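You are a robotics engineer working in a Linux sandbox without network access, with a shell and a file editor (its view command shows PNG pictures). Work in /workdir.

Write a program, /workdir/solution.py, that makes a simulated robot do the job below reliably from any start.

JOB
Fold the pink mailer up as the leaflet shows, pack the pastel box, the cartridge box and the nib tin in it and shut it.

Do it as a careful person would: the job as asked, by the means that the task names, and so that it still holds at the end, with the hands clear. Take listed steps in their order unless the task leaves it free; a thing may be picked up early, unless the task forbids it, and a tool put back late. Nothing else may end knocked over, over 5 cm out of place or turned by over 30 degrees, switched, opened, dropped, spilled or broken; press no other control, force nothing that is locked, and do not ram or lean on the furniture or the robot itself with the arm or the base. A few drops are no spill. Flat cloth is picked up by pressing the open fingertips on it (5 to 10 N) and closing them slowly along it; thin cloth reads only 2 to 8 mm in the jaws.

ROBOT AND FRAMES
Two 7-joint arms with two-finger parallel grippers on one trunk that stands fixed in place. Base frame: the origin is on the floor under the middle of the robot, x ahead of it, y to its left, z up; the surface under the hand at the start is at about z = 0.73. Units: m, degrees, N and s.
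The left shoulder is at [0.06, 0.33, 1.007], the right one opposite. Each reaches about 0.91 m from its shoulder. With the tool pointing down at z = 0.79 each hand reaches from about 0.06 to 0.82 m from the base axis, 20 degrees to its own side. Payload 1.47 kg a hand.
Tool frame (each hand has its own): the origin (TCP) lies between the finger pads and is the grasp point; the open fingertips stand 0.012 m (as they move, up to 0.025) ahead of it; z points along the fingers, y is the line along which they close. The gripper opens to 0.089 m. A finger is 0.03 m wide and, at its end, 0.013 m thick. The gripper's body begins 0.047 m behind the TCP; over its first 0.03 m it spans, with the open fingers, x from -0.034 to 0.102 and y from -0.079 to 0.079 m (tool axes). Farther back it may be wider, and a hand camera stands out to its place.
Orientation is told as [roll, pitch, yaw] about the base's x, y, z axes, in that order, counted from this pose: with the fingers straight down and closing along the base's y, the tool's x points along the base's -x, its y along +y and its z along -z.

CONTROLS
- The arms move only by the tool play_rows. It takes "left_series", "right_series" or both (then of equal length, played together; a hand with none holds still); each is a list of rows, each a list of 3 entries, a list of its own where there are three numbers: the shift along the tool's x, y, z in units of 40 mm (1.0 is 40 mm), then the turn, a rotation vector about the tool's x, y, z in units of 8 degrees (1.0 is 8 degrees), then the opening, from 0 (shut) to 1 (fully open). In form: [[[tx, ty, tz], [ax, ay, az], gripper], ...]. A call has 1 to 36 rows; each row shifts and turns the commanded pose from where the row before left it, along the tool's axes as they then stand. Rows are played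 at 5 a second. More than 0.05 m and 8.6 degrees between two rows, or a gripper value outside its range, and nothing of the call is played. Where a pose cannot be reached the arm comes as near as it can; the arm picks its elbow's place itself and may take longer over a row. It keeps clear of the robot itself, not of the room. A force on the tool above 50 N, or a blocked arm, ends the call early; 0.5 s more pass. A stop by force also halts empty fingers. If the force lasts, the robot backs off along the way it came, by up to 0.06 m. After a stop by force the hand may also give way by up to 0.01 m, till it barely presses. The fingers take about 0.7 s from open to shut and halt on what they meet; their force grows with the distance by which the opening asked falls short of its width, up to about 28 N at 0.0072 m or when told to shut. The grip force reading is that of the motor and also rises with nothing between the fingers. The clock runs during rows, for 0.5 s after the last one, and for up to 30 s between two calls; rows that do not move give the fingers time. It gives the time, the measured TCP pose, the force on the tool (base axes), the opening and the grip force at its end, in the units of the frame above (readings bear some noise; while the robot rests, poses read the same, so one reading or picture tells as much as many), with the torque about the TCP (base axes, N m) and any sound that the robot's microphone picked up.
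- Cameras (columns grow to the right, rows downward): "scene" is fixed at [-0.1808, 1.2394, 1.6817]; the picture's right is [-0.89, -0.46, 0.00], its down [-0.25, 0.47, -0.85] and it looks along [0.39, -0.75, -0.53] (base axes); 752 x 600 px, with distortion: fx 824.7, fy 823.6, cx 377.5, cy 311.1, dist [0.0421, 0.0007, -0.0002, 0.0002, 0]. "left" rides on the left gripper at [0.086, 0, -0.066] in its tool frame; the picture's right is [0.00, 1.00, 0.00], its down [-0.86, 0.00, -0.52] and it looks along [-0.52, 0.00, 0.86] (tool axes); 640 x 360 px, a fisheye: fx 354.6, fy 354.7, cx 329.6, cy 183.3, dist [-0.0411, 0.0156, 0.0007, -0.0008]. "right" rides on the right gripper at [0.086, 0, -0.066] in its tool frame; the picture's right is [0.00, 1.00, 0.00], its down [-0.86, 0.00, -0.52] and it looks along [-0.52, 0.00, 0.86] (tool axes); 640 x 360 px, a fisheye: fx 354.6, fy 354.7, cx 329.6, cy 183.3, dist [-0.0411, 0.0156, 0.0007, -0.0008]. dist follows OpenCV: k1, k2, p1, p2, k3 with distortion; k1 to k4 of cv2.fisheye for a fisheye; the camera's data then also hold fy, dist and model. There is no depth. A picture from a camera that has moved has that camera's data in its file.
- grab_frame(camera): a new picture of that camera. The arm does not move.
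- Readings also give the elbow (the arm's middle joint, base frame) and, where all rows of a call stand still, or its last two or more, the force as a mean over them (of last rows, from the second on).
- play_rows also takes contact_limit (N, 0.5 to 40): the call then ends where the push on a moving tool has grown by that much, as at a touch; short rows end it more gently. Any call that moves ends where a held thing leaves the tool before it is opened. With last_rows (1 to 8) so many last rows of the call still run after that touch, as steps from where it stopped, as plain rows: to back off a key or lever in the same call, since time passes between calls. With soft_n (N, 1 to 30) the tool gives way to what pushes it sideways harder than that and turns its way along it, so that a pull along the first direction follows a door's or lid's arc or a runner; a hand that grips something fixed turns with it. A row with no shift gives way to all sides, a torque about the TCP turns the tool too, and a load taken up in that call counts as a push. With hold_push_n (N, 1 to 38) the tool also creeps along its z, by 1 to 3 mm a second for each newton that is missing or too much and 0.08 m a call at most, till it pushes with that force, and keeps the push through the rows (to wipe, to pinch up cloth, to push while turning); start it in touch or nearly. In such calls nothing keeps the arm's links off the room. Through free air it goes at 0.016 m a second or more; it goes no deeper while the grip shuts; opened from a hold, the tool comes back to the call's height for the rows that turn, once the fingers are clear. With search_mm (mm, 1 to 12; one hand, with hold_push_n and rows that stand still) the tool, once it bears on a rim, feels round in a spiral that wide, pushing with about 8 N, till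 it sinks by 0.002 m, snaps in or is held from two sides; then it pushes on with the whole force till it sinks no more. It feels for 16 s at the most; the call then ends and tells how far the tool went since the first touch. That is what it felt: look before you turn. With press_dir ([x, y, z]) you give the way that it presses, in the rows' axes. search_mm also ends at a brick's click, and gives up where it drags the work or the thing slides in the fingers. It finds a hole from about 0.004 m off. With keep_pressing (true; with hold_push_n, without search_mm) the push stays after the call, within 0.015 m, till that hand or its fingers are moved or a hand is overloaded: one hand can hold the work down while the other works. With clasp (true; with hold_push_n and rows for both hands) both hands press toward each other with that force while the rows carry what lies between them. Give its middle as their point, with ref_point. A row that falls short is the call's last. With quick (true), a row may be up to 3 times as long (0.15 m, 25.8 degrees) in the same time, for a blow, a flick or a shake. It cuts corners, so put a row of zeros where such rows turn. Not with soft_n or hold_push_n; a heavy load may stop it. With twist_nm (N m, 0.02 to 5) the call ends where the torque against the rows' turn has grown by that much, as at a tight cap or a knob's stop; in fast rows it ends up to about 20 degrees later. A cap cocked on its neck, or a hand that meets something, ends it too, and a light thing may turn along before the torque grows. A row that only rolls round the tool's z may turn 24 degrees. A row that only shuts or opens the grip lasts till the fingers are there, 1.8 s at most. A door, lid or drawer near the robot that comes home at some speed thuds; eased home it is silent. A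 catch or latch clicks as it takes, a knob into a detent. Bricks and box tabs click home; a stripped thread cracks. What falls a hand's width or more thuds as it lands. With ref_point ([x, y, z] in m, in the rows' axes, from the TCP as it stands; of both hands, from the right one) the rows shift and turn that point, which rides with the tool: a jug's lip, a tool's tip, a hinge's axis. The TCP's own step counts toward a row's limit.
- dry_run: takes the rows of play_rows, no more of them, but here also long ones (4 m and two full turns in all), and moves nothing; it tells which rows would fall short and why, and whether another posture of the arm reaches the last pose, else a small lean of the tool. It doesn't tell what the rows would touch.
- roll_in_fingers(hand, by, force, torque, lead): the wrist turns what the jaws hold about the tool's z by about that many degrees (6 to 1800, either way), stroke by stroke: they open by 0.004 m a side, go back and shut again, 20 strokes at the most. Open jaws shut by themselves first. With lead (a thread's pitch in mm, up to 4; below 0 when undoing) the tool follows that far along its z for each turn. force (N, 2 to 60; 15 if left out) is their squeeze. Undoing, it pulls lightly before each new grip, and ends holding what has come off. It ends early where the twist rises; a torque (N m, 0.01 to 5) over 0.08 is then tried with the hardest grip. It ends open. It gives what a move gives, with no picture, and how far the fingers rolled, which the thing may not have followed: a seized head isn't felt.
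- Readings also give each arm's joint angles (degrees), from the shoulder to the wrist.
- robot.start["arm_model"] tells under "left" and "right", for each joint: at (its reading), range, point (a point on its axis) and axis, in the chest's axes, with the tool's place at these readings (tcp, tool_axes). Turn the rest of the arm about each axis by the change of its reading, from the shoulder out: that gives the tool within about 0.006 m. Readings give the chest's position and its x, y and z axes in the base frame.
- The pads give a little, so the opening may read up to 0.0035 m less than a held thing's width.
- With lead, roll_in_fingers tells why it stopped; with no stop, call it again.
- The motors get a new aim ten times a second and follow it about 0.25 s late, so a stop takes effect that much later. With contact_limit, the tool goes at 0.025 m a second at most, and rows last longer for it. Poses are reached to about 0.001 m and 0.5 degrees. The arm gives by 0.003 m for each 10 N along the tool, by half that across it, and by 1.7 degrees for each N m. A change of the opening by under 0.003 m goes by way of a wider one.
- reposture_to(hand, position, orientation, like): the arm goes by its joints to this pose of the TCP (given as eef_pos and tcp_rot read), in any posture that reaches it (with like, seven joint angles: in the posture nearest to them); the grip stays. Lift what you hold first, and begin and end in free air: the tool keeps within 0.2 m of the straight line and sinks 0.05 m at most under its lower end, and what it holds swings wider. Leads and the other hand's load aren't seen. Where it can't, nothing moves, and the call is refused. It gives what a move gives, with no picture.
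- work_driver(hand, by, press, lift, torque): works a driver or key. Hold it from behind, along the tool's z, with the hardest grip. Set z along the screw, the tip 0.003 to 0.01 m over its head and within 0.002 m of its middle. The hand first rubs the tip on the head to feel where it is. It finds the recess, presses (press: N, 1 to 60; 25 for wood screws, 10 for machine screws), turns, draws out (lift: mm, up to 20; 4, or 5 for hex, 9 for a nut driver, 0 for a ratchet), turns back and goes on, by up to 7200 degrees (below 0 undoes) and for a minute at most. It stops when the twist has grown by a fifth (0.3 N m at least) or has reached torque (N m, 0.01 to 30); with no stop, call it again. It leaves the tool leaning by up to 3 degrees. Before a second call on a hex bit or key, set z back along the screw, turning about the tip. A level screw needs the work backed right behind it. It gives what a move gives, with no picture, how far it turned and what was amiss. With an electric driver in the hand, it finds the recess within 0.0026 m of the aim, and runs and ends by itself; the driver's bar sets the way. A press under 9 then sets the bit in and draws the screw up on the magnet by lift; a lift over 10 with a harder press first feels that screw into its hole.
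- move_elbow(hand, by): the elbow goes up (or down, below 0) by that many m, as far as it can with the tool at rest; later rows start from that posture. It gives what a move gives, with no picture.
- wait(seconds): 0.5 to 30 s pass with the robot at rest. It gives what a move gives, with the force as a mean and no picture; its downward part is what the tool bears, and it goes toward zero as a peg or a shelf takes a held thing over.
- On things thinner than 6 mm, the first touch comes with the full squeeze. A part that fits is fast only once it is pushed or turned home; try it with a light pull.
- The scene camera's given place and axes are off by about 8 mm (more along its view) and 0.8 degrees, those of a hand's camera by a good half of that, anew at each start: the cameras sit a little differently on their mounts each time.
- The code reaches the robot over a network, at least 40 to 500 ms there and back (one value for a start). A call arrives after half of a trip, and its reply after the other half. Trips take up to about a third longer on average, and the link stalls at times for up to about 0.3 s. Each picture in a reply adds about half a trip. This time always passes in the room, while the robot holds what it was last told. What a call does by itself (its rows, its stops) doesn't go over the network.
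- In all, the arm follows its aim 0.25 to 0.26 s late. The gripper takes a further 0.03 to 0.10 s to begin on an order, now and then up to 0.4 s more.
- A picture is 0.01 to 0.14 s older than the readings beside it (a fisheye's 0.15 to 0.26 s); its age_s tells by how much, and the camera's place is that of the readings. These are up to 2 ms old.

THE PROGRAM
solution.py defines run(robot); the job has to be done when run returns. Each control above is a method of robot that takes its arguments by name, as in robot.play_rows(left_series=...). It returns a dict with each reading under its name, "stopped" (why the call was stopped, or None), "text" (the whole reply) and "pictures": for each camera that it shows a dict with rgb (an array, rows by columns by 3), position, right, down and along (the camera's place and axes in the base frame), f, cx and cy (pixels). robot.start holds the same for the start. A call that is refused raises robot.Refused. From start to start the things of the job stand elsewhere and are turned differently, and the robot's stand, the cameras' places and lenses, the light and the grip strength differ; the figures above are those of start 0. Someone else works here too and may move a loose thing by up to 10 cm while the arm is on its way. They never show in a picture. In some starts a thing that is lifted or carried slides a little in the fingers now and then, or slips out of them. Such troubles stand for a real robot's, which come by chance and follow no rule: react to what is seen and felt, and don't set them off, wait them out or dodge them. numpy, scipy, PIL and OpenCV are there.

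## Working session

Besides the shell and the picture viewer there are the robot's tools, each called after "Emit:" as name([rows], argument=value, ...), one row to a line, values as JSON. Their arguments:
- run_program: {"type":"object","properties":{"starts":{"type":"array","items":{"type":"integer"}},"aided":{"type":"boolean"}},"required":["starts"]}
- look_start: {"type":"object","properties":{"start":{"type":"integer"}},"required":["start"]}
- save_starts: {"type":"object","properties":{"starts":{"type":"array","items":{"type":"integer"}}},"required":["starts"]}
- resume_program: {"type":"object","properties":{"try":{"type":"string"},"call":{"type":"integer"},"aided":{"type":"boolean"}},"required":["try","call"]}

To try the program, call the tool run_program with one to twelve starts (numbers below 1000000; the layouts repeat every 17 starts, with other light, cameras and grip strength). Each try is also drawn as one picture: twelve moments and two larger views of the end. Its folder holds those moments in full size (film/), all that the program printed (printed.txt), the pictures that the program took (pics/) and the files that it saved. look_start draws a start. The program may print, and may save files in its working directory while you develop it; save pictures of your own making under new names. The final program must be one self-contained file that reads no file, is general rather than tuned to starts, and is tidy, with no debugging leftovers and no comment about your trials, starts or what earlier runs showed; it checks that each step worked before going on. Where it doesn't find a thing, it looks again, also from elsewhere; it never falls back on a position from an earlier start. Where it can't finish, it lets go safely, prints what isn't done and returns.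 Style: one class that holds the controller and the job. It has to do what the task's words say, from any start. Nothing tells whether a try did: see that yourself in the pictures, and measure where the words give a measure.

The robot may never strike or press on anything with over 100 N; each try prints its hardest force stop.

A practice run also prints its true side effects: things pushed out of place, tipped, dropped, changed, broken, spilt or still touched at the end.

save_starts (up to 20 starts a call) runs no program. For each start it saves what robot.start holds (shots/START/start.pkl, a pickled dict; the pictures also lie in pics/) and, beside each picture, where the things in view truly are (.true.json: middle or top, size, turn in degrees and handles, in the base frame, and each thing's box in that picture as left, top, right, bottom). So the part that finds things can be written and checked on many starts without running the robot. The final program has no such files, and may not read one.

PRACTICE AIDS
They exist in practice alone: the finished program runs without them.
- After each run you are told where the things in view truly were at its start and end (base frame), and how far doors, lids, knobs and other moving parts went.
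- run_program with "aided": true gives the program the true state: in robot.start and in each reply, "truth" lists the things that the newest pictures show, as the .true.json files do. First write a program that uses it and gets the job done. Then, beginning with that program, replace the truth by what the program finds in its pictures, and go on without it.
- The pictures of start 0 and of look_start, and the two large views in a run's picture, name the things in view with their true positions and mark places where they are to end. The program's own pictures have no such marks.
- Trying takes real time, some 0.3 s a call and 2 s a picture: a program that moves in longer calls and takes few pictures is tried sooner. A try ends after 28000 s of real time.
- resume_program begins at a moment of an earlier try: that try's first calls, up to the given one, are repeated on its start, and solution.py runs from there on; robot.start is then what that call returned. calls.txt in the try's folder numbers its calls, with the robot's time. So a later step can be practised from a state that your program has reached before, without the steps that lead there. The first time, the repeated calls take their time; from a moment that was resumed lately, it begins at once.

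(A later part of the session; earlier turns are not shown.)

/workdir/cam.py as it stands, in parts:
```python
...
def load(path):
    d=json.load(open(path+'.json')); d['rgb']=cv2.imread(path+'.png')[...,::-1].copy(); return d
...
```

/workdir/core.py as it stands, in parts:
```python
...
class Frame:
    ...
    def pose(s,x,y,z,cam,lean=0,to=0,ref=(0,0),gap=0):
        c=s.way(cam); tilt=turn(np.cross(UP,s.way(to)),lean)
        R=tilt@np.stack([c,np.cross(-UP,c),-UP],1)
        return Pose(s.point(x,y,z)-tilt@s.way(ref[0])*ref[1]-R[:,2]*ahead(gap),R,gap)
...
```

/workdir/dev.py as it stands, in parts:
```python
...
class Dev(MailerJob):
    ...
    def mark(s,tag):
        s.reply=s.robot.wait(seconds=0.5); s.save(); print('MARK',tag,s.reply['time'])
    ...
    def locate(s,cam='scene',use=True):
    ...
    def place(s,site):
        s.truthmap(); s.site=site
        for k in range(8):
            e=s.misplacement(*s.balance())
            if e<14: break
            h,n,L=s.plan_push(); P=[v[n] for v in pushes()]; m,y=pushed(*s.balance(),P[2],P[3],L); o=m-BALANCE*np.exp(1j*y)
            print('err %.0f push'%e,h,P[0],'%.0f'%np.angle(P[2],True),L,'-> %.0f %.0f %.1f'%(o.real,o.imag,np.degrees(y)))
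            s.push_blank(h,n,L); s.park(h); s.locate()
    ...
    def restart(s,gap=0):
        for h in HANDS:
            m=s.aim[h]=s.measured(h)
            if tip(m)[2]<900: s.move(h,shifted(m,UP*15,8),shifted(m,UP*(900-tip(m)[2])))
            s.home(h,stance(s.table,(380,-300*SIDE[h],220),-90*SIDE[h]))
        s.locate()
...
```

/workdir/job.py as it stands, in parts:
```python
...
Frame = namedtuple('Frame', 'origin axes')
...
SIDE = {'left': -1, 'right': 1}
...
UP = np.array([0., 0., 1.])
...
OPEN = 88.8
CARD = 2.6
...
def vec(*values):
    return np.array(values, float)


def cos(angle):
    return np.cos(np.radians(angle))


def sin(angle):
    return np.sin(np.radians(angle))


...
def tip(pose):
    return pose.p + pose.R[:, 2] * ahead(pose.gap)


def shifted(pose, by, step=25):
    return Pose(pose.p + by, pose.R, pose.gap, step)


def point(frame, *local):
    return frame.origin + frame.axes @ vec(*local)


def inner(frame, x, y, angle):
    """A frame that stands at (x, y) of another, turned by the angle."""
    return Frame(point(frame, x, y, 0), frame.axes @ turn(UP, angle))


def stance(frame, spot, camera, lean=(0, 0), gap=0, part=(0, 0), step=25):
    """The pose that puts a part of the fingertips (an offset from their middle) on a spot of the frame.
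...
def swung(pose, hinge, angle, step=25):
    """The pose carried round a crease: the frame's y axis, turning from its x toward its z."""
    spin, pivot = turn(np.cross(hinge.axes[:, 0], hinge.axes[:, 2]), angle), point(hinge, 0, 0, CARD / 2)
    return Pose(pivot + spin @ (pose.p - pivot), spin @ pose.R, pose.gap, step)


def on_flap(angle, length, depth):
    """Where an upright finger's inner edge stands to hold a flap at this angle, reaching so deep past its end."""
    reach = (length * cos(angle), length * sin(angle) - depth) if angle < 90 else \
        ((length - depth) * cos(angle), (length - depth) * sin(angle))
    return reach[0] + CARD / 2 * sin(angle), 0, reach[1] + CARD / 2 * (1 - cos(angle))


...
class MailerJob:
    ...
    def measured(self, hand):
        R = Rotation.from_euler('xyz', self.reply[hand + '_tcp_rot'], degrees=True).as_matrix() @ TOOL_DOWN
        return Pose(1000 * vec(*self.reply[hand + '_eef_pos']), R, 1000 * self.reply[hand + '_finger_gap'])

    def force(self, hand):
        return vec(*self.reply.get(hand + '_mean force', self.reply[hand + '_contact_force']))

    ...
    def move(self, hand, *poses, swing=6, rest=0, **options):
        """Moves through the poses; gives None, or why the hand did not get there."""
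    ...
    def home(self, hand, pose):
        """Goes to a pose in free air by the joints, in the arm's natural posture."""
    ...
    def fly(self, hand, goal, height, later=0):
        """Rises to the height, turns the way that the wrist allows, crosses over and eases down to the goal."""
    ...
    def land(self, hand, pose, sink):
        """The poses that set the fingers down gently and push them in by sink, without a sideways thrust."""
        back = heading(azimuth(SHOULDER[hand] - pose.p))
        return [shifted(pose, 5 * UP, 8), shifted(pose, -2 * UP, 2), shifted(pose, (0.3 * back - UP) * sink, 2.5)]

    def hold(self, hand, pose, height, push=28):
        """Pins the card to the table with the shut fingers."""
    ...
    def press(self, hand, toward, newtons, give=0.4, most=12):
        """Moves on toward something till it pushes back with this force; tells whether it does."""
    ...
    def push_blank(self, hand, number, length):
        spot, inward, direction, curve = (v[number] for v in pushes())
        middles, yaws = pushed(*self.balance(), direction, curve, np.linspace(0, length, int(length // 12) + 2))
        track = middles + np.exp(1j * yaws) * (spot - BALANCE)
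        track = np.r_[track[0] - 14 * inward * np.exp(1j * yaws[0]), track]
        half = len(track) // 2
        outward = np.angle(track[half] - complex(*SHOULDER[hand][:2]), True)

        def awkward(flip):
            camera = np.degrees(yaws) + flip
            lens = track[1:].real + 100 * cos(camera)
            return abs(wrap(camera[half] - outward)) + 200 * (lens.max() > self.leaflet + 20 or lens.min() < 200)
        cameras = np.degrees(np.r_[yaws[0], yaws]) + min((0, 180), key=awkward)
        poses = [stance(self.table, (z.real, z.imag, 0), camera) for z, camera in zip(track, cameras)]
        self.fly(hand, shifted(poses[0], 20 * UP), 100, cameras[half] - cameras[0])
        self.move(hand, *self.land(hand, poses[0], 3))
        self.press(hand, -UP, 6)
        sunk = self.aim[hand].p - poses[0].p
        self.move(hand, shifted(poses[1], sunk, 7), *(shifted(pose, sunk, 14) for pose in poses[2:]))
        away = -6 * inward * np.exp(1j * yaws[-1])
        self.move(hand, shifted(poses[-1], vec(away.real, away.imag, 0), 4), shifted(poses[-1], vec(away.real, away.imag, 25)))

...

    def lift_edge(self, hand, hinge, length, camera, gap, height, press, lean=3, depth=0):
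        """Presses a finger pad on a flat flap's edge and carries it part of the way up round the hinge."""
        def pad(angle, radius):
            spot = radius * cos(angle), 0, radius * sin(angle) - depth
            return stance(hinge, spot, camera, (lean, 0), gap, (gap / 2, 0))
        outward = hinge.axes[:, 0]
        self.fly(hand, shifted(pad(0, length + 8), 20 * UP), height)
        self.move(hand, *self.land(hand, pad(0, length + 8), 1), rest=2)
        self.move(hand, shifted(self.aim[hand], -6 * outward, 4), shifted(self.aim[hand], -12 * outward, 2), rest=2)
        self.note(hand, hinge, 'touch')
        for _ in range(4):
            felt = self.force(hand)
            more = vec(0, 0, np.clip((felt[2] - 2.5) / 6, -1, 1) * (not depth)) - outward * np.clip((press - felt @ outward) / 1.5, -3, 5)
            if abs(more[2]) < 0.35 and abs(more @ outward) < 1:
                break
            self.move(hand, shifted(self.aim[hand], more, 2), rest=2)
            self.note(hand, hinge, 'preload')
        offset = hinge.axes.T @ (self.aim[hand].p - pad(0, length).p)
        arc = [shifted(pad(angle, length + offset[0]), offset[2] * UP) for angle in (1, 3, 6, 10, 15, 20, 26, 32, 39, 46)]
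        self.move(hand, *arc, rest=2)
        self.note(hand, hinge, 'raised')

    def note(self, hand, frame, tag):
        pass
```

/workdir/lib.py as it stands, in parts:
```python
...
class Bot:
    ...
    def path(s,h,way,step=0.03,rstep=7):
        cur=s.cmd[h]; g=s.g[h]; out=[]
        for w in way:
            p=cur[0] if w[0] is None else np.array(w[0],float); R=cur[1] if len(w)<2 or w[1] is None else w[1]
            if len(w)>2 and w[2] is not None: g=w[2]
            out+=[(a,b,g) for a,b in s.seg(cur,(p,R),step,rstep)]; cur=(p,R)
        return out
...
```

```bash
cd /workdir && python3 - <<'EOF'
s=open('job.py').read()
i=s.index('    def lift_edge'); j=s.index('    def note')
s=s[:i]+'''    def meet_edge(self, hand, pose, outward, newtons, height, on_table=True):
        """Brings a finger down beside a flat flap and leans it on the flap's edge; gives the aim's offset."""
        beside = shifted(pose, 8 * outward)
        self.fly(hand, shifted(beside, 20 * UP), height)
        self.move(hand, *self.land(hand, beside, 1), rest=2)
        self.move(hand, shifted(self.aim[hand], -6 * outward, 4), shifted(self.aim[hand], -11 * outward, 2), rest=2)
        for _ in range(5):
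            felt = self.force(hand)
            rise = np.clip((felt[2] - 2.5) / 6, -1, 1) * on_table
            advance = np.clip((newtons - felt @ outward) / 1.8, -3, 5)
            if abs(rise) < 0.35 and abs(advance) < 0.8:
                break
            self.move(hand, shifted(self.aim[hand], rise * UP - advance * outward, 2), rest=2)
        self.note(hand, Frame(pose.p, np.c_[outward, np.cross(UP, outward), UP]), 'preload')
        return (self.aim[hand].p - pose.p) @ outward, (self.aim[hand].p - pose.p)[2]

    def pin_floor(self, hand, y=-5, forward=0):
        self.hold(hand, stance(self.half(hand), (45, y, CARD), 0, (26, -forward)), 110)

    def let_go(self, hand):
        """Takes a pinning finger off the card and the hand out of the way."""
        self.move(hand, shifted(self.measured(hand)._replace(gap=0), 3 * UP, 4), shifted(self.measured(hand)._replace(gap=0), 70 * UP))
        self.aside(hand)

    def aside(self, hand):
        self.fly(hand, stance(self.half(hand), (240, 0, 170), 0, gap=self.aim[hand].gap), 110)

    def raise_front(self, hand):
        hinge = inner(self.half(hand), 30, -49, -90)

        def pad(angle, depth, length=55):
            lean = np.interp(angle, (20, 70), (8, 3))
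            x, _, z = on_flap(angle, length, depth)
            return stance(hinge, (x, 0, z), 90, (lean, 0), OPEN, (OPEN / 2, 0), 14)
        short, _ = self.meet_edge(hand, pad(0, 6), hinge.axes[:, 0], 5, 100, False)
        self.move(hand, *(pad(angle, 7, 55 + short) for angle in (3, 8, 15, 23, 32)), pad(45, 7, 55 + short / 2),
                  pad(58, 7), pad(70, 8), pad(80, 10), *(pad(angle, 11) for angle in range(90, 151, 10)), rest=2)
        self.note(hand, hinge, 'deep')
        self.press(hand, hinge.axes @ vec(-0.4, 0, -0.92), 22, 0.45)
        self.note(hand, hinge, 'deep')
        self.move(hand, *(pad(angle, 11) for angle in (140, 120, 100, 80)), pad(65, 5), shifted(pad(65, 0), 30 * UP))

    def raise_back(self, hand):
        """Lifts a back ear, pinches it and cranks the back wall up by it."""
        hinge = inner(self.half(hand), 85, 71, 0)

        def pad(angle, depth, gap=56, back=0, length=45):
            return stance(hinge, on_flap(angle, length, depth), -90, (gap / 16, back), gap, (gap / 2, 0), 14)
        short, low = self.meet_edge(hand, pad(0, CARD / 2), hinge.axes[:, 0], 7, 100)
        self.move(hand, *(pad(angle, CARD / 2 - low, length=45 + short) for angle in (1, 3, 6, 10, 15, 20, 26, 32, 39, 46)),
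                  pad(58, 3, length=45 + short / 2), pad(70, 4), pad(80, 12), pad(88, 24, back=15), pad(88, 28, back=35))
        grip = stance(hinge, (0, 3, 16), -90, (0, 35))
        self.move(hand, *(pad(88, 28, gap, 35) for gap in (40, 25, 12)), grip, rest=5)
        self.note(hand, hinge, 'grip')
        crank = [swung(grip, inner(self.half(hand), 85, 49, 90), angle) for angle in range(6, 61, 6)]
        loose = crank[-1]._replace(gap=40)
        self.move(hand, *crank, loose, loose, loose, shifted(loose, -50 * loose.R[:, 2]))

    def fold_back(self, hand):
        """Pushes the raised lid over till the back wall's crease takes a set."""
        hinge = inner(self.half(hand), 0, 49, 90)

        def finger(angle, reach, lean=10):
            return stance(hinge, on_flap(angle, 199, 199 - reach), -90, (lean, 0), 0, (-6.8, 0), 22)
        self.fly(hand, shifted(finger(20, 178), 12 * hinge.axes[:, 0]), 130)
        self.move(hand, *(finger(angle, 174) for angle in range(24, 121, 8)), finger(128, 120, 15), finger(134, 75, 15),
                  finger(136, 46, 15), finger(150, 44, 15)._replace(step=6), rest=2)
        self.note(hand, hinge, 'deep')
        self.press(hand, hinge.axes @ vec(-0.4, 0, -0.92), 22, 0.45)
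        self.note(hand, hinge, 'deep')
        self.locate('scene', False)
        self.move(hand, *(finger(angle, 44, lean) for angle, lean in ((135, 15), (115, 20), (95, 25))),
                  stance(hinge, (110, 0, 50), -90, (15, 0), step=16), stance(hinge, (110, 190, 90), -90))

    def slide_box(self, hand, goal):
        """Drags the box by its front wall to another place."""
        def grip(frame, gap, z=22):
            return stance(frame, (30 * SIDE[hand], -49, z), 90 - 90 * SIDE[hand], gap=gap, step=14)
        self.fly(hand, shifted(grip(self.box, 50, 70), -6 * self.box.axes[:, 1]), 110)
        self.move(hand, grip(self.box, 50), grip(self.box, 20), grip(self.box, 0), rest=4)
        self.note(hand, self.box, 'grip')
        self.move(hand, grip(goal, 0), rest=2)
        self.move(hand, grip(goal, 44), grip(goal, 44), grip(goal, 44), grip(goal, 44, 90))
        self.box = goal

    def fold_ear(self, hand, end, wall):
        """Swings an ear in and well past square; end is 1 for the back and -1 for the front, wall its wall's angle."""
        half = self.half(hand)
        hinge = Frame(point(half, 85, end * (49 + 14 * cos(wall)), 0), half.axes @ np.diag([1, end, 1]))

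        def finger(angle, z=13):
            radius, off = np.interp(angle, (0, 160), (35, 25)), 15 * abs(sin(angle)) + 7.5 * abs(cos(angle)) + CARD / 2
            spot = radius * cos(angle) + off * sin(angle), off * cos(angle) - radius * sin(angle), z
            if end > 0:
                lean = np.interp(angle, (20, 110), (35, 12)), np.interp(angle, (10, 90), (0, -24))
            else:
                lean = 12, np.interp(angle, (0, 140), (8, -10))
            return stance(hinge, spot, 0, lean, step=12)
        start = finger(-32)
        self.fly(hand, shifted(start, hinge.axes @ vec(25, 5, 40)), 110)
        self.move(hand, start, *(finger(angle) for angle in range(-15, 166, 15)), rest=2)
        self.note(hand, hinge, 'ear')
        self.locate(hand, False)
        self.move(hand, *(finger(angle) for angle in range(145, 64, -20)), shifted(finger(65), hinge.axes @ vec(45, 0, 20)))

    def raise_side(self, hand):
        """Stands the inner wall up, then lifts the outer wall by the fold between them."""
        half = self.half(hand)
        top, foot = inner(half, 146.5, -27, 0), inner(half, 88, -27, 0)

        def finger(hinge, angle, length, depth, lean=0):
            return stance(hinge, on_flap(angle, length, depth), 0, (lean, 0), 0, (-15, 0), 12)
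        outward = half.axes[:, 0]
        short, low = self.meet_edge(hand, finger(top, 0, 57, CARD / 2), outward, 9, 110)
        self.move(hand, *(finger(top, angle, 57 + short, CARD / 2 - low) for angle in (1, 3, 6, 10, 15, 20, 26, 32, 39, 46)),
                  finger(top, 58, 55, 4), finger(top, 70, 57, 14), finger(top, 80, 57, 30), finger(top, 86, 57, 50),
                  finger(top, 86, 57, 56)._replace(step=3), rest=2)
        self.note(hand, foot, 'stood'); self.locate(hand, False)
        self.press(hand, -outward, 6, 0.6)
        self.note(hand, foot, 'pressed')
        reach = (tip(self.aim[hand]) - foot.origin) @ outward - 15
        self.move(hand, *(finger(foot, angle, min(reach, 56), 1 + angle / 6, angle / 5) for angle in (3, 7, 12, 18, 25, 33, 42)),
                  *(finger(foot, angle, 56, 12, 8) for angle in (52, 64, 76, 88)), rest=2)
        self.note(hand, foot, 'up'); self.locate(hand, False)
        self.move(hand, finger(foot, 65, 56, 12, 8), finger(foot, 40, 75, 5, 8))

    def roll_side(self, hand):
        """Tips the inner wall over the ears with one finger, straddles both walls and squeezes the tab home."""
        half = self.half(hand)

        def jaws(inside, z, gap=50, step=12):
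            return stance(half, (inside, -4, z), -90, gap=gap, part=(-gap / 2, 0), step=step)
        self.fly(hand, jaws(165, 86), 120)
        self.move(hand, jaws(100, 86), jaws(62, 82), jaws(49, 68), rest=1)
        self.note(hand, half, 'over'); self.locate(hand, False)
        self.move(hand, jaws(48, 40, step=8), jaws(50, 18, step=8), rest=1)
        self.note(hand, half, 'down'); self.locate(hand, False)
        self.move(hand, *(jaws(84.5 - gap * 0.69, 15, gap) for gap in (44, 38, 32, 26, 20)), jaws(77, 15, 14), jaws(80, 15, 8),
                  jaws(84.5, 15, 0), rest=4)
        self.note(hand, half, 'squeezed'); self.locate(hand, False)
        self.move(hand, *[jaws(70, 15, 29)] * 3, jaws(70, 90, 29))

'''+s[j:]
open('job.py','w').write(s)
EOF
grep -c . runs/050_start0/calls.txt; tail -3 runs/050_start0/calls.txt; grep wait runs/050_start0/calls.txt
cat > solution.py <<'EOF'
import sys; sys.path.insert(0,'/workdir')
from dev import *
def run(robot):
    s=Dev(robot); h='right'; s.restart()
    s.pin_floor('left',25,-5); s.locate()
    s.raise_front(h); s.locate(h)
    s.raise_back(h); s.locate(h)
    s.aside(h); s.let_go('left'); s.locate()
    s.hold('left',stance(s.half('left'),(172,0,CARD),0,(12,0)),110); s.locate()
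    s.fold_back(h); s.aside(h); s.let_go('left'); s.locate()
    s.slide_box(h,inner(s.table,430,-25,-90)); s.aside(h); s.locate()
    s.mark('walls')
EOF
```

```text
47
45 117.6 s grab_frame
46 121.0 s play_rows
47 121.4 s grab_frame
33 90.4 s wait
```

```bash
cd /workdir && sed -i 's/stance(hinge, (110, 190, 90), -90)/stance(hinge, (110, -190, 90), -90)/' job.py
```

```text
(no output)
```

Emit:
resume_program(try="050_start0", call=33, aided=true)

```text
start 0: the program ran to its end; ended at 216 s after 53 calls; force stops 1, the hardest at 50 N; side effects: none; picture: runs/051_start0/film.png
truly, at the start (base frame, m): pink mailer middle [0.336, -0.126, 0.731], turned -103.0 degrees; pastel box middle [0.499, 0.161, 0.739], turned -111.0 degrees; pink mailer inside top [0.34, -0.126, 0.733], turned -103.0 degrees; cartridge box middle [0.599, 0.105, 0.738], turned -114.0 degrees; nib tin middle [0.302, 0.188, 0.738], turned -58.0 degrees; pink mailer tuck flap middle [0.553, -0.175, 0.731], turned to -0.0 degrees (shut 90.0, open 0.0); pink mailer lid middle [0.484, -0.159, 0.731], turned to -0.0 degrees (shut 90.0, open 0.0); pink mailer right lid wing middle [0.463, -0.254, 0.731], turned to 0.0 degrees (shut 90.0, open 0.0); pink mailer left lid wing middle [0.506, -0.065, 0.731], turned to 0.0 degrees (shut 90.0, open 0.0); pink mailer back wall middle [0.411, -0.143, 0.731], turned to -0.0 degrees (shut 90.0, open 0.0); mailer leaflet middle [0.752, -0.064, 0.863], turned -92.0 degrees; pink mailer right back ear middle [0.386, -0.246, 0.731], turned to 0.0 degrees (shut 90.0, open 0.0); pink mailer left back ear middle [0.433, -0.039, 0.731], turned to 0.0 degrees (shut 90.0, open 0.0); teal art marker cap middle [0.42, 0.289, 0.74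], turned 82.0 degrees; yellow art marker cap middle [0.328, 0.286, 0.74], turned 102.0 degrees; pink mailer right outer wall middle [0.31, -0.239, 0.731], turned to -0.0 degrees (shut 90.0, open 0.0)
truly, at the end (base frame, m): pink mailer middle [0.354, -0.081, 0.731], turned -109.0 degrees; pastel box middle [0.521, 0.301, 0.739], turned -90.0 degrees; pink mailer inside top [0.357, -0.082, 0.733], turned -109.0 degrees; cartridge box middle [0.59, 0.299, 0.738], turned -90.0 degrees; nib tin middle [0.56, 0.201, 0.738], turned -90.0 degrees; pink mailer right lid wing middle [0.396, -0.198, 0.812], turned to -4.4 degrees (shut 90.0, open 0.0); pink mailer tuck flap middle [0.407, -0.1, 0.879], turned to -1.0 degrees (shut 90.0, open 0.0); pink mailer right back ear middle [0.377, -0.196, 0.759], turned to 42.9 degrees (shut 90.0, open 0.0); pink mailer lid middle [0.427, -0.107, 0.811], turned to 69.1 degrees (shut 90.0, open 0.0); pink mailer left inner wall middle [0.413, 0.086, 0.732], turned to 0.2 degrees (shut 90.0, open 0.0); pink mailer left wall top middle [0.403, 0.058, 0.732], turned to -0.2 degrees (shut 90.0, open 0.0); pink mailer left lid wing middle [0.46, -0.016, 0.811], turned to -1.2 degrees (shut 90.0, open 0.0); pink mailer left front ear middle [0.318, 0.044, 0.732], turned to 0.8 degrees (shut 90.0, open 0.0); pink mailer left outer wall middle [0.392, 0.028, 0.732], turned to 0.0 degrees (shut 90.0, open 0.0); yellow art marker cap middle [0.328, 0.286, 0.74], turned 102.0 degrees; pink mailer right wall top middle [0.305, -0.219, 0.732], turned to 1.1 degrees (shut 90.0, open 0.0)
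truly, parts that move: pink mailer tuck flap turns from 90 (shut) to 0 (open) degrees: -0 at the start, -9.9 to -0 on the way, -1 at the end; pink mailer lid turns from 90 (shut) to 0 (open) degrees: -0 at the start, -0.2 to 141.8 on the way, 69.1 at the end; pink mailer right lid wing turns from 90 (shut) to 0 (open) degrees: 0 at the start, -11.2 to 0.2 on the way, -4.4 at the end; pink mailer left lid wing turns from 90 (shut) to 0 (open) degrees: 0 at the start, -10.2 to 0.1 on the way, -1.2 at the end; pink mailer back wall turns from 90 (shut) to 0 (open) degrees: -0 at the start, -0.1 to 60.8 on the way, 36.6 at the end; pink mailer right back ear turns from 90 (shut) to 0 (open) degrees: 0 at the start, 0 to 90.3 on the way, 42.9 at the end; pink mailer left back ear turns from 90 (shut) to 0 (open) degrees: 0 at the start, 0 to 0.2 on the way, 0.2 at the end; pink mailer right outer wall turns from 90 (shut) to 0 (open) degrees: -0 at the start, -0 to 0.2 on the way, 0 at the end
   at [335.1 -85.7] -97.8 tilt 0 t=90 
   at [336.1 -86.5] -97.7 tilt 0 t=100 
   preload r tip [ -1.    0.4 -12. ] err [2.  0.1 1.1] gap 88.8/0 F [4.6 0.4 0.8]
   deep r tip [-81.9   1.4  27.8] err [-0.1  1.4  1. ] gap 88.8/0 F [-0.1 -0.1 -0.3]
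   deep r tip [-87.3  -0.6  17.4] err [-0.8 -0.6  1.6] gap 88.8/0 F [ 0.3  0.  -0.1]
   at [336.6 -86.6] -97.5 tilt 0 t=126 
   preload r tip [ -2.3   1.6 -19.9] err [3.2 1.9 2.3] gap 57.5/4 F [6.6 2.  3.5]
   grip r tip [-0.4  2.4 19. ] err [-0.5 -0.3  3.1] gap 2.8/25 F [ 2.9 -8.4 12.5]
   at [336.8 -86.8] -97.8 tilt 0 t=150 bw=17 rbe=57
   at [336.8 -86.8] -97.8 tilt 0 t=160 rbe=57
   at [337.  -87.4] -97.8 tilt 0 t=169 bw=17
   deep r tip [-21.7   0.4  36.9] err [ 8.7  0.2 14.3] gap 0.0/23 F [ 4.2 -5.5 32.5]
   deep r tip [-22.7   1.1  36.2] err [ 6.5  1.  10.9] gap 0.0/23 F [ 2.7 -6.9 27.3]
   at [330.2 -86. ] -99.9 tilt 0 t=185 bw=60 llw=-10 l=142 rbe=29 rlw=-11 tf=-10
   at [330. -86.] -100.0 tilt 0 t=198 rbe=43 rlw=-4
   grip r tip [ 29.3 -47.3  23.9] err [-0.8  1.9  1.9] gap 0.0/22 F [-0.1  0.   0.2]
   at [354.2 -80.9] -109.2 tilt 0 t=214 l=69 rbe=43 rlw=-4
MARK walls 215.9
```

```bash
cd /workdir && python3 - <<'EOF'
import json,glob,numpy as np
for i in range(17):
    T={}
    for f in glob.glob(f'shots/{i}/pics/*.true.json'):
        for t in json.load(open(f))['things']: T[t['name']]=t
    def c(n): 
        t=T.get(n); return (round(t['centre'][0]*1000),round(t['centre'][1]*1000),round(t.get('yaw',0))) if t else None
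    oth=[(k[:14],c(k)[:2]) for k in T if not k.startswith('pink') and k not in('mailer leaflet','pastel box','cartridge box','nib tin') and 'centre' in T[k]]
    print(i,'leaf',c('mailer leaflet'),'blank',c('pink mailer'),'P',c('pastel box'),'C',c('cartridge box'),'T',c('nib tin'),oth[:2])
EOF
```

```text
0 leaf (752, -64, -92) blank (336, -126, -103) P (499, 161, -111) C (599, 105, -114) T (302, 188, -58) [('teal art marke', (420, 289)), ('yellow art mar', (328, 286))]
1 leaf None blank (638, -341, -170) P (448, 5, 169) C (750, -38, -73) T (592, -19, -21) [('yellow art mar', (478, 136)), ('blue art marke', (457, 186))]
2 leaf None blank (591, -82, 137) P (474, 207, 110) C (796, 192, 98) T (591, 153, 88) []
3 leaf None blank (592, -103, 139) P (470, 104, -73) C (673, -3, 89) T (614, 153, 45) [('yellow art mar', (428, 186)), ('blue art marke', (407, 236))]
4 leaf None blank (539, -137, -76) P (480, 156, 63) C (624, 83, -16) T (734, 51, -31) [('yellow art mar', (478, 236)), ('blue art marke', (457, 286))]
5 leaf None blank (637, -206, -112) P (519, 44, 146) C (692, 157, 72) T (610, 38, 89) [('yellow art mar', (528, 236)), ('blue art marke', (507, 286))]
6 leaf None blank (610, -76, 153) P (480, 108, -24) C (742, 166, -146) T (595, 110, 103) [('yellow art mar', (429, 235)), ('blue art marke', (407, 286))]
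7 leaf None blank (437, -103, 153) P (569, 239, -79) C (627, 59, 164) T (417, 169, -126) [('teal art marke', (470, 289)), ('orange art mar', (486, 341))]
8 leaf None blank (353, -44, -135) P (279, 113, 154) C (433, 189, 19) T (573, 104, 36) [('teal art marke', (420, 339))]
9 leaf None blank (509, -265, -62) P (488, 55, -98) C (724, 31, -136) T (567, 30, -179) []
10 leaf None blank (561, -242, -81) P (435, -66, 110) C (487, 33, 105) T (597, 26, 0) [('yellow art mar', (478, 136)), ('blue art marke', (457, 186))]
11 leaf None blank (565, -285, -150) P (510, 44, -164) C (517, -88, -128) T (680, 137, 74) [('album spacer', (564, -545)), ('spacer rest', (498, -545))]
12 leaf None blank (452, -256, -102) P (571, 18, -86) C (664, -66, 124) T (645, 114, -45) [('yellow art mar', (429, 135)), ('teal art marke', (520, 139))]
13 leaf None blank (560, -286, -166) P (414, -20, -45) C (725, 21, -134) T (526, 37, -84) [('yellow art mar', (428, 186)), ('teal art marke', (520, 189))]
14 leaf None blank (468, -264, -63) P (477, 57, -98) C (570, -7, 43) T (672, -23, -162) [('yellow art mar', (428, 186))]
15 leaf None blank (474, -134, -18) P (407, 253, 125) C (408, 164, -15) T (527, 145, -148) []
16 leaf None blank (555, -184, 45) P (329, 118, 135) C (324, -170, 38) T (509, 168, 154) [('teal art marke', (420, 239)), ('yellow art mar', (328, 236))]
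```

View /workdir/v/scenes0.png

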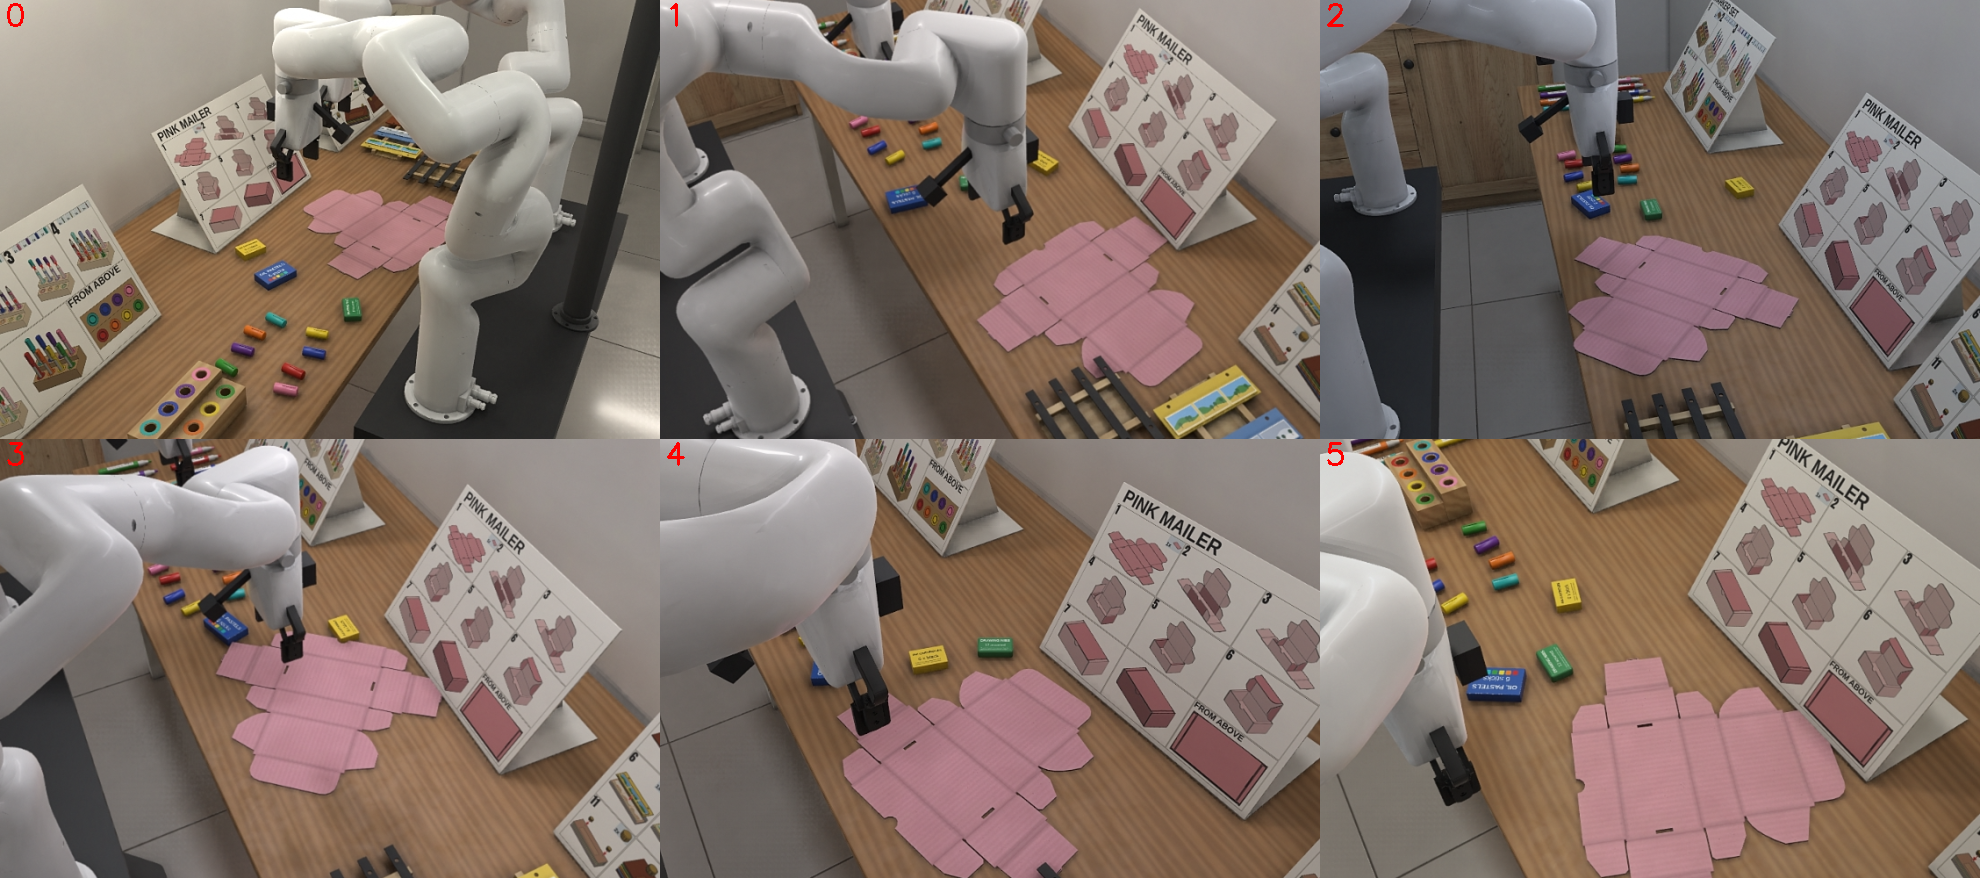

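```bash
cd /workdir && ls runs/051_start0/film runs/050_start0/film; sed -n 17,34p runs/051_start0/calls.txt | tr '\n' ';'; echo; sed -n 17,34p runs/050_start0/calls.txt| tr '\n' ';'; echo; grep "^r" runs/050_start0/log.txt | sed -n 2,16p | cut -c1-130
```

```text
runs/050_start0/film:
00_0s.png
01_11s.png
02_19s.png
03_38s.png
04_51s.png
05_62s.png
06_75s.png
07_82s.png
08_89s.png
09_100s.png
10_114s.png
11_122s.png

runs/051_start0/film:
00_0s.png
01_19s.png
02_37s.png
03_58s.png
04_79s.png
05_98s.png
06_108s.png
07_132s.png
08_161s.png
09_182s.png
10_199s.png
11_216s.png
17 53.2 s grab_frame;18 58.2 s play_rows;19 60.5 s play_rows;20 61.8 s play_rows;21 63.2 s play_rows;22 64.7 s play_rows;23 67.0 s play_rows;24 68.2 s play_rows;25 71.9 s play_rows;26 72.1 s grab_frame;27 76.6 s play_rows;28 78.8 s play_rows;29 80.5 s play_rows;30 82.0 s play_rows;31 85.7 s play_rows;32 85.9 s grab_frame;33 87.4 s wait;34 88.6 s reposture_to;
17 54.6 s grab_frame;18 59.6 s play_rows;19 61.8 s play_rows;20 63.3 s play_rows;21 64.7 s play_rows;22 66.2 s play_rows;23 69.2 s play_rows;24 70.8 s play_rows;25 74.5 s play_rows;26 74.8 s grab_frame;27 79.3 s play_rows;28 81.6 s play_rows;29 83.2 s play_rows;30 84.9 s play_rows;31 88.5 s play_rows;32 88.9 s grab_frame;33 90.4 s wait;34 94.4 s play_rows;
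r t=59.6 aim=[ 414.1 -272.9  774.4] err=[ 1.3 -0.3  0.4] F=[-0.2  0.4  0.4] gap=0.0 q=[33, 3, -24, 152, 3, 26, -70] 
r t=61.8 aim=[ 413.2 -273.1  751.4] err=[1.3 0.6 2.9] F=[0.8 0.4 4.5] gap=0.0 q=[32, 7, -22, 152, 7, 22, -73] 
r t=63.3 aim=[ 413.2 -273.1  750.8] err=[1.3 0.6 3.5] F=[-1.8 -0.   7.9] gap=0.0 q=[32, 7, -22, 152, 7, 22, -73] 
r t=64.7 aim=[ 413.2 -273.1  751.6] err=[1.2 0.5 2.7] F=[0.8 1.6 4.1] gap=0.0 q=[32, 7, -22, 152, 7, 21, -73] 
r t=66.2 aim=[ 413.2 -273.1  750.8] err=[1.2 0.5 3.5] F=[-0.3  0.6  6.9] gap=0.0 q=[32, 7, -22, 152, 7, 21, -73] 
r t=69.2 aim=[ 431.7 -145.3  750.8] err=[ 1.5 -1.2  5.6] F=[ 0.1 -6.3 14.8] gap=0.0 q=[43, 15, -16, 140, 9, 25, -71] 
r t=70.8 aim=[ 432.9 -151.2  779.4] err=[-1.2  0.1 -1.3] F=[0.1 1.1 0.5] gap=0.0 q=[43, 10, -17, 141, 6, 29, -70] 
r t=74.5 aim=[ 380.  -300.   954.4] err=[-0.9  0.6 -0.5] F=[ 0.1 -0.1 -0.2] gap=0.0 q=[12, -29, -6, 146, -3, 63, 98] 
r t=79.3 aim=[ 534.  -141.6  774.4] err=[ 1.   2.2 -0.6] F=[0.6 0.2 0.4] gap=0.0 q=[28, 25, -7, 119, 5, 36, -72] 
r t=81.6 aim=[ 533.2 -142.   751.4] err=[0.9 1.5 3.1] F=[-2.2  1.3  5.9] gap=0.0 q=[28, 27, -6, 119, 5, 34, -72] 
r t=83.2 aim=[ 510.6 -123.4  751.4] err=[ 2.7 -0.2  4.7] F=[ 2.7 -1.6  7.4] gap=0.0 q=[30, 25, -6, 123, 5, 32, -69] 
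r t=84.9 aim=[ 515.  -127.9  779.4] err=[ 0.7 -0.2 -1.1] F=[ 0.  -0.1 -0.3] gap=0.0 q=[30, 22, -6, 122, 4, 36, -69] 
r t=88.5 aim=[ 380.  -300.   954.4] err=[ 0.2  1.5 -1.3] F=[-0.3 -0.2  0.2] gap=0.0 q=[11, -28, -5, 146, -3, 63, 98] 
r t=103.9 aim=[243.9 -66.3 762.5] err=[-1.3  0.9  0.8] F=[-0.3  0.1 -0.4] gap=88.9 q=[15, -2, 41, 162, -16, 16, 161] 
r t=106.6 aim=[243.7 -66.6 741.5] err=[-0.2  0.6  1.8] F=[ 0.1 -0.1 -0. ] gap=88.9 q=[18, 5, 34, 160, -36, 14, 176] 
```

View /workdir/runs/051_start0/film.png

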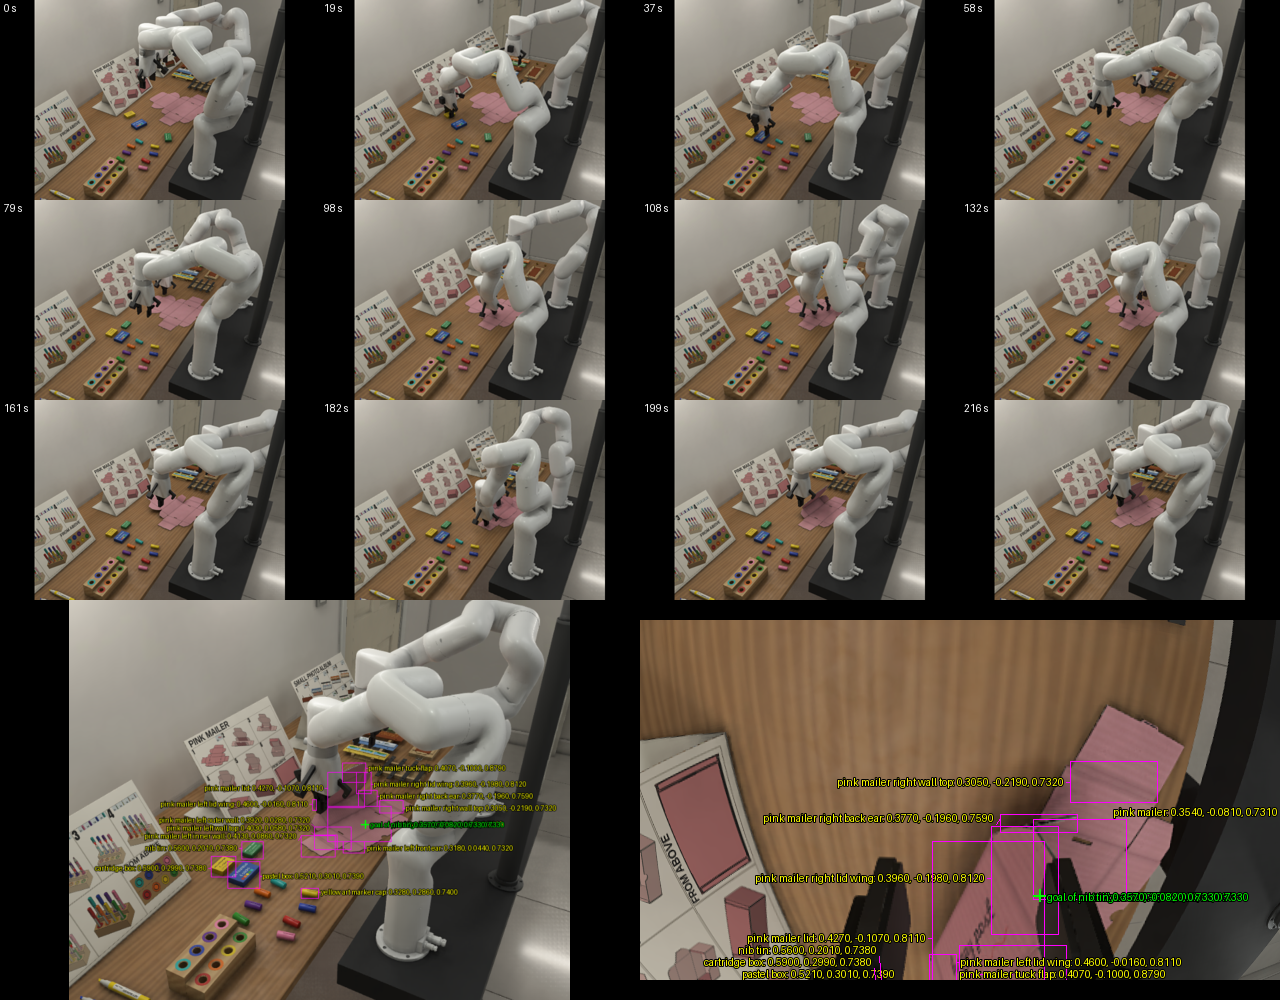

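```bash
cd /workdir && python3 - <<'EOF'
s=open('job.py').read()
s=s.replace("self.move(hand, shifted(poses[1], sunk, 7), *(shifted(pose, sunk, 14) for pose in poses[2:]))","self.move(hand, *(shifted(pose, sunk, 6.5) for pose in poses[1:]))")
s=s.replace("np.linspace(0, length, int(length // 12) + 2)","np.linspace(0, length, int(length // 30) + 2)")
i=s.index("        grip = stance(hinge, (0, 3, 16)"); j=s.index("    def slide_box")
s=s[:i]+'''        grip = stance(hinge, (0, 0, 14), -90, (0, 32), 0.9)
        self.move(hand, *(pad(88, 32, gap, 32) for gap in (40, 25, 12)), grip, rest=5)
        self.note(hand, hinge, 'grip')
        crease = inner(self.half(hand), 85, 49, 90)
        pin = Frame(grip.p - grip.R[:, 2] * -10 - UP * CARD / 2, crease.axes)
        for angles in ((6, 12, 18, 24, 30), (36, 42, 48, 54, 60), (66, 72, 78, 84)):
            crank = [swung(swung(grip, pin, -max(0, angle - 30) / 2), crease, angle) for angle in angles]
            self.move(hand, *crank, rest=2); self.note(hand, hinge, angles[-1]); self.locate('scene', False)
        loose = crank[-1]._replace(gap=40)
        self.move(hand, loose, loose, loose, shifted(loose, -50 * loose.R[:, 2]))

    def fold_back(self, hand, rest=40):
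        """Pushes the raised lid over till the back wall's crease takes a set."""
        hinge = inner(self.half(hand), 10, 49, 90)

        def finger(angle, reach, lean=12):
            return stance(hinge, on_flap(angle, 199, 199 - reach), 0, (lean, -10), 0, (-15, 0), 22)
        self.fly(hand, shifted(finger(rest - 8, 174), 12 * hinge.axes[:, 0]), 170)
        self.move(hand, *(finger(angle, 174) for angle in range(rest - 4, 91, 8)), rest=1); self.locate('scene', False)
        self.move(hand, *(finger(angle, 174) for angle in range(96, 121, 8)), finger(126, 120, 15), finger(128, 75, 15),
                  finger(130, 44, 12), rest=1); self.locate('scene', False)
        self.move(hand, finger(148, 44, 5)._replace(step=6), rest=2)
        self.note(hand, hinge, 'deep')
        self.press(hand, hinge.axes @ vec(-0.4, 0, -0.92), 22, 0.45)
        self.note(hand, hinge, 'deep')
        self.locate('scene', False)
        self.move(hand, *(finger(angle, 44, lean) for angle, lean in ((135, 10), (115, 15), (95, 15))),
                  stance(hinge, (110, 0, 50), 0, (10, -10), step=16), stance(hinge, (110, -190, 90), 0))

'''+s[j:]
s=s.replace("pad(88, 24, back=15), pad(88, 28, back=35))","pad(88, 24, back=15), pad(88, 32, back=32))")
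open('job.py','w').write(s)
EOF
cat > solution.py <<'EOF'
import sys; sys.path.insert(0,'/workdir')
from dev import *
def run(robot):
    s=Dev(robot); h='right'; s.restart()
    s.place(359-25j); s.mark('placed')
    s.pin_floor('left',25,-5); s.locate()
    s.raise_front(h); s.locate(h)
    s.raise_back(h); s.locate(h)
    s.aside(h); s.let_go('left'); s.locate(); s.mark('raised')
    s.hold('left',stance(s.half('left'),(172,0,CARD),0,(12,0)),110); s.locate()
    s.fold_back(h); s.aside(h); s.let_go('left'); s.locate()
    s.slide_box(h,inner(s.table,430,-25,-90)); s.aside(h); s.locate()
    s.mark('walls')
EOF
```

```text
(no output)
```

Emit:
resume_program(try="050_start0", call=17, aided=true)

```text
start 0: the program ran to its end; ended at 222 s after 75 calls; force stops 0; side effects: none; picture: runs/052_start0/film.png
truly, at the start (base frame, m): pink mailer middle [0.336, -0.126, 0.731], turned -103.0 degrees; pastel box middle [0.499, 0.161, 0.739], turned -111.0 degrees; pink mailer inside top [0.34, -0.126, 0.733], turned -103.0 degrees; cartridge box middle [0.599, 0.105, 0.738], turned -114.0 degrees; nib tin middle [0.302, 0.188, 0.738], turned -58.0 degrees; pink mailer tuck flap middle [0.553, -0.175, 0.731], turned to -0.0 degrees (shut 90.0, open 0.0); pink mailer lid middle [0.484, -0.159, 0.731], turned to -0.0 degrees (shut 90.0, open 0.0); pink mailer right lid wing middle [0.463, -0.254, 0.731], turned to 0.0 degrees (shut 90.0, open 0.0); pink mailer left lid wing middle [0.506, -0.065, 0.731], turned to 0.0 degrees (shut 90.0, open 0.0); pink mailer back wall middle [0.411, -0.143, 0.731], turned to -0.0 degrees (shut 90.0, open 0.0); mailer leaflet middle [0.752, -0.064, 0.863], turned -92.0 degrees; pink mailer right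 back ear middle [0.386, -0.246, 0.731], turned to 0.0 degrees (shut 90.0, open 0.0); pink mailer left back ear middle [0.433, -0.039, 0.731], turned to 0.0 degrees (shut 90.0, open 0.0); teal art marker cap middle [0.42, 0.289, 0.74], turned 82.0 degrees; yellow art marker cap middle [0.328, 0.286, 0.74], turned 102.0 degrees; pink mailer right outer wall middle [0.31, -0.239, 0.731], turned to -0.0 degrees (shut 90.0, open 0.0)
truly, at the end (base frame, m): pink mailer middle [0.432, -0.023, 0.731], turned -90.0 degrees; pastel box middle [0.521, 0.301, 0.739], turned -90.0 degrees; pink mailer inside top [0.436, -0.023, 0.733], turned -90.0 degrees; cartridge box middle [0.59, 0.299, 0.738], turned -90.0 degrees; nib tin middle [0.56, 0.201, 0.738], turned -90.0 degrees; yellow art marker cap middle [0.328, 0.286, 0.74], turned 102.0 degrees; pink mailer right lid wing middle [0.501, -0.12, 0.807], turned to -3.0 degrees (shut 90.0, open 0.0); pink mailer right inner wall middle [0.433, -0.2, 0.733], turned to 1.2 degrees (shut 90.0, open 0.0); pink mailer right wall top middle [0.432, -0.17, 0.732], turned to 1.1 degrees (shut 90.0, open 0.0); blue art marker cap middle [0.307, 0.336, 0.74], turned 102.0 degrees; teal art marker cap middle [0.42, 0.289, 0.74], turned 82.0 degrees; pink mailer right front ear middle [0.374, -0.128, 0.757], turned to -22.6 degrees (shut 90.0, open 0.0); pink mailer left front ear middle [0.374, 0.081, 0.757], turned to -22.6 degrees (shut 90.0, open 0.0); pink mailer right back ear middle [0.493, -0.124, 0.758], turned to 38.6 degrees (shut 90.0, open 0.0); pink mailer right outer wall middle [0.432, -0.139, 0.732], turned to 0.1 degrees (shut 90.0, open 0.0); pink mailer left inner wall middle [0.432, 0.154, 0.732], turned to 0.3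 degrees (shut 90.0, open 0.0)
truly, parts that move: pink mailer tuck flap turns from 90 (shut) to 0 (open) degrees: -0 at the start, -1.3 to 2.7 on the way, -1.3 at the end; pink mailer lid turns from 90 (shut) to 0 (open) degrees: -0 at the start, -0.3 to 141.6 on the way, 81.7 at the end; pink mailer right lid wing turns from 90 (shut) to 0 (open) degrees: 0 at the start, -9.2 to 0.2 on the way, -3 at the end; pink mailer left lid wing turns from 90 (shut) to 0 (open) degrees: 0 at the start, -8.2 to 0.1 on the way, -0.9 at the end; pink mailer back wall turns from 90 (shut) to 0 (open) degrees: -0 at the start, -0.1 to 57.3 on the way, 38.5 at the end; pink mailer right back ear turns from 90 (shut) to 0 (open) degrees: 0 at the start, -0.1 to 90.1 on the way, 38.6 at the end; pink mailer left back ear turns from 90 (shut) to 0 (open) degrees: 0 at the start, 0 to 0.1 on the way, 0.1 at the end; pink mailer right outer wall turns from 90 (shut) to 0 (open) degrees: -0 at the start, -0 to 0.1 on the way, 0.1 at the end
   at [ 336.3 -126. ] -102.8 tilt 0 t=56 
err 123 push right (112+108j) -168 104.0 -> 324 -34 -89.5
   at [326. -41.] -89.0 tilt 0 t=74 
err 22 push right (112+108j) -146 16.0 -> 317 -27 -89.8
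   at [318. -19.] -90.0 tilt 0 t=88 
MARK placed 90.0
   at [319.  -19.3] -90.1 tilt 0 t=99 
   preload r tip [ -3.9   0.9 -13.4] err [ 1.8  0.6 -0.3] gap 88.7/0 F [ 4.8  0.4 -0.1]
   deep r tip [-80.2  -1.5  31.6] err [ 1.4 -1.4  4.6] gap 89.3/1 F [3.5 2.5 8.4]
   deep r tip [-85.7  -2.   23.1] err [ 0.7 -1.9  7.1] gap 89.3/1 F [ 4.7  2.  11.1]
   at [322.2 -20.4] -88.3 tilt 0 t=125 fw=88 lfe=-23 rfe=-23
   preload r tip [ -2.4   1.4 -20.1] err [2.7 1.6 2.1] gap 57.1/4 F [6.3 2.6 4.1]
   grip r tip [-0.6  0.8 15.9] err [-0.7  0.8  2. ] gap 2.9/25 F [ 1.9  0.9 -0.2]
   30 r tip [-0.6 -8.3 24.5] err [-0.6  1.1  1.4] gap 3.3/25 F [1.1 2.3 0.9]
   at [322.2 -20.2] -88.3 tilt 0 t=147 bw=29 fw=88 lfe=-23 rbe=90
   60 r tip [  0.8 -22.   27.3] err [0.9 3.6 2.1] gap 3.3/24 F [ 1.6  4.6 -1.5]
   at [318.8 -19. ] -90.2 tilt 0 t=150 bw=44 fw=88 lfe=-23 rbe=88 rfe=-23
   84 r tip [  0.5 -28.8  27.9] err [0.4 8.3 7.6] gap 3.3/25 F [ 6.9  7.2 13.4]
   at [318.  -18.6] -90.7 tilt 0 t=152 bw=57 fw=88 lfe=-23 rbe=88 rfe=-23
   at [318.  -18.6] -90.7 tilt 0 t=156 bw=25 fw=88 lfe=-23 rbe=51 rfe=-23
   at [318.1 -18.7] -90.9 tilt 0 t=166 lfe=-23 rbe=51 rfe=-23
MARK raised 168.2
   at [318.1 -18.6] -90.9 tilt 0 t=176 bw=25 fw=88 lfe=-23
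   at [317.2 -18.7] -91.1 tilt 0 t=184 lfe=-23 l=9 tf=3
   at [299.3 -15.8] -96.3 tilt 0 t=189 bw=31 lfe=-23 llw=-2 l=138 rbe=24 rlw=-6
   deep r tip [-10.8   0.2  36.5] err [10.5  0.  12.1] gap 0.0/22 F [ 5.6 -7.5 20.5]
   deep r tip [-10.8   0.2  36.5] err [10.5  0.  12.1] gap 0.0/22 F [ 5.6 -7.5 20.5]
   at [299.3 -15.8] -96.3 tilt 0 t=192 bw=35 lfe=-23 llw=-8 l=142 rbe=27 rlw=-9
   at [299. -16.] -96.0 tilt 0 t=204 lfe=-23 rbe=38 rlw=-3
   grip r tip [ 29.6 -48.8  24.1] err [-0.3  0.1  2.3] gap 2.8/25 F [-0.3 -0.1  3.2]
   at [432. -23.] -90.0 tilt 0 t=220 lfe=-23 rbe=39 rfe=-23 rlw=-3
MARK walls 222.3
```

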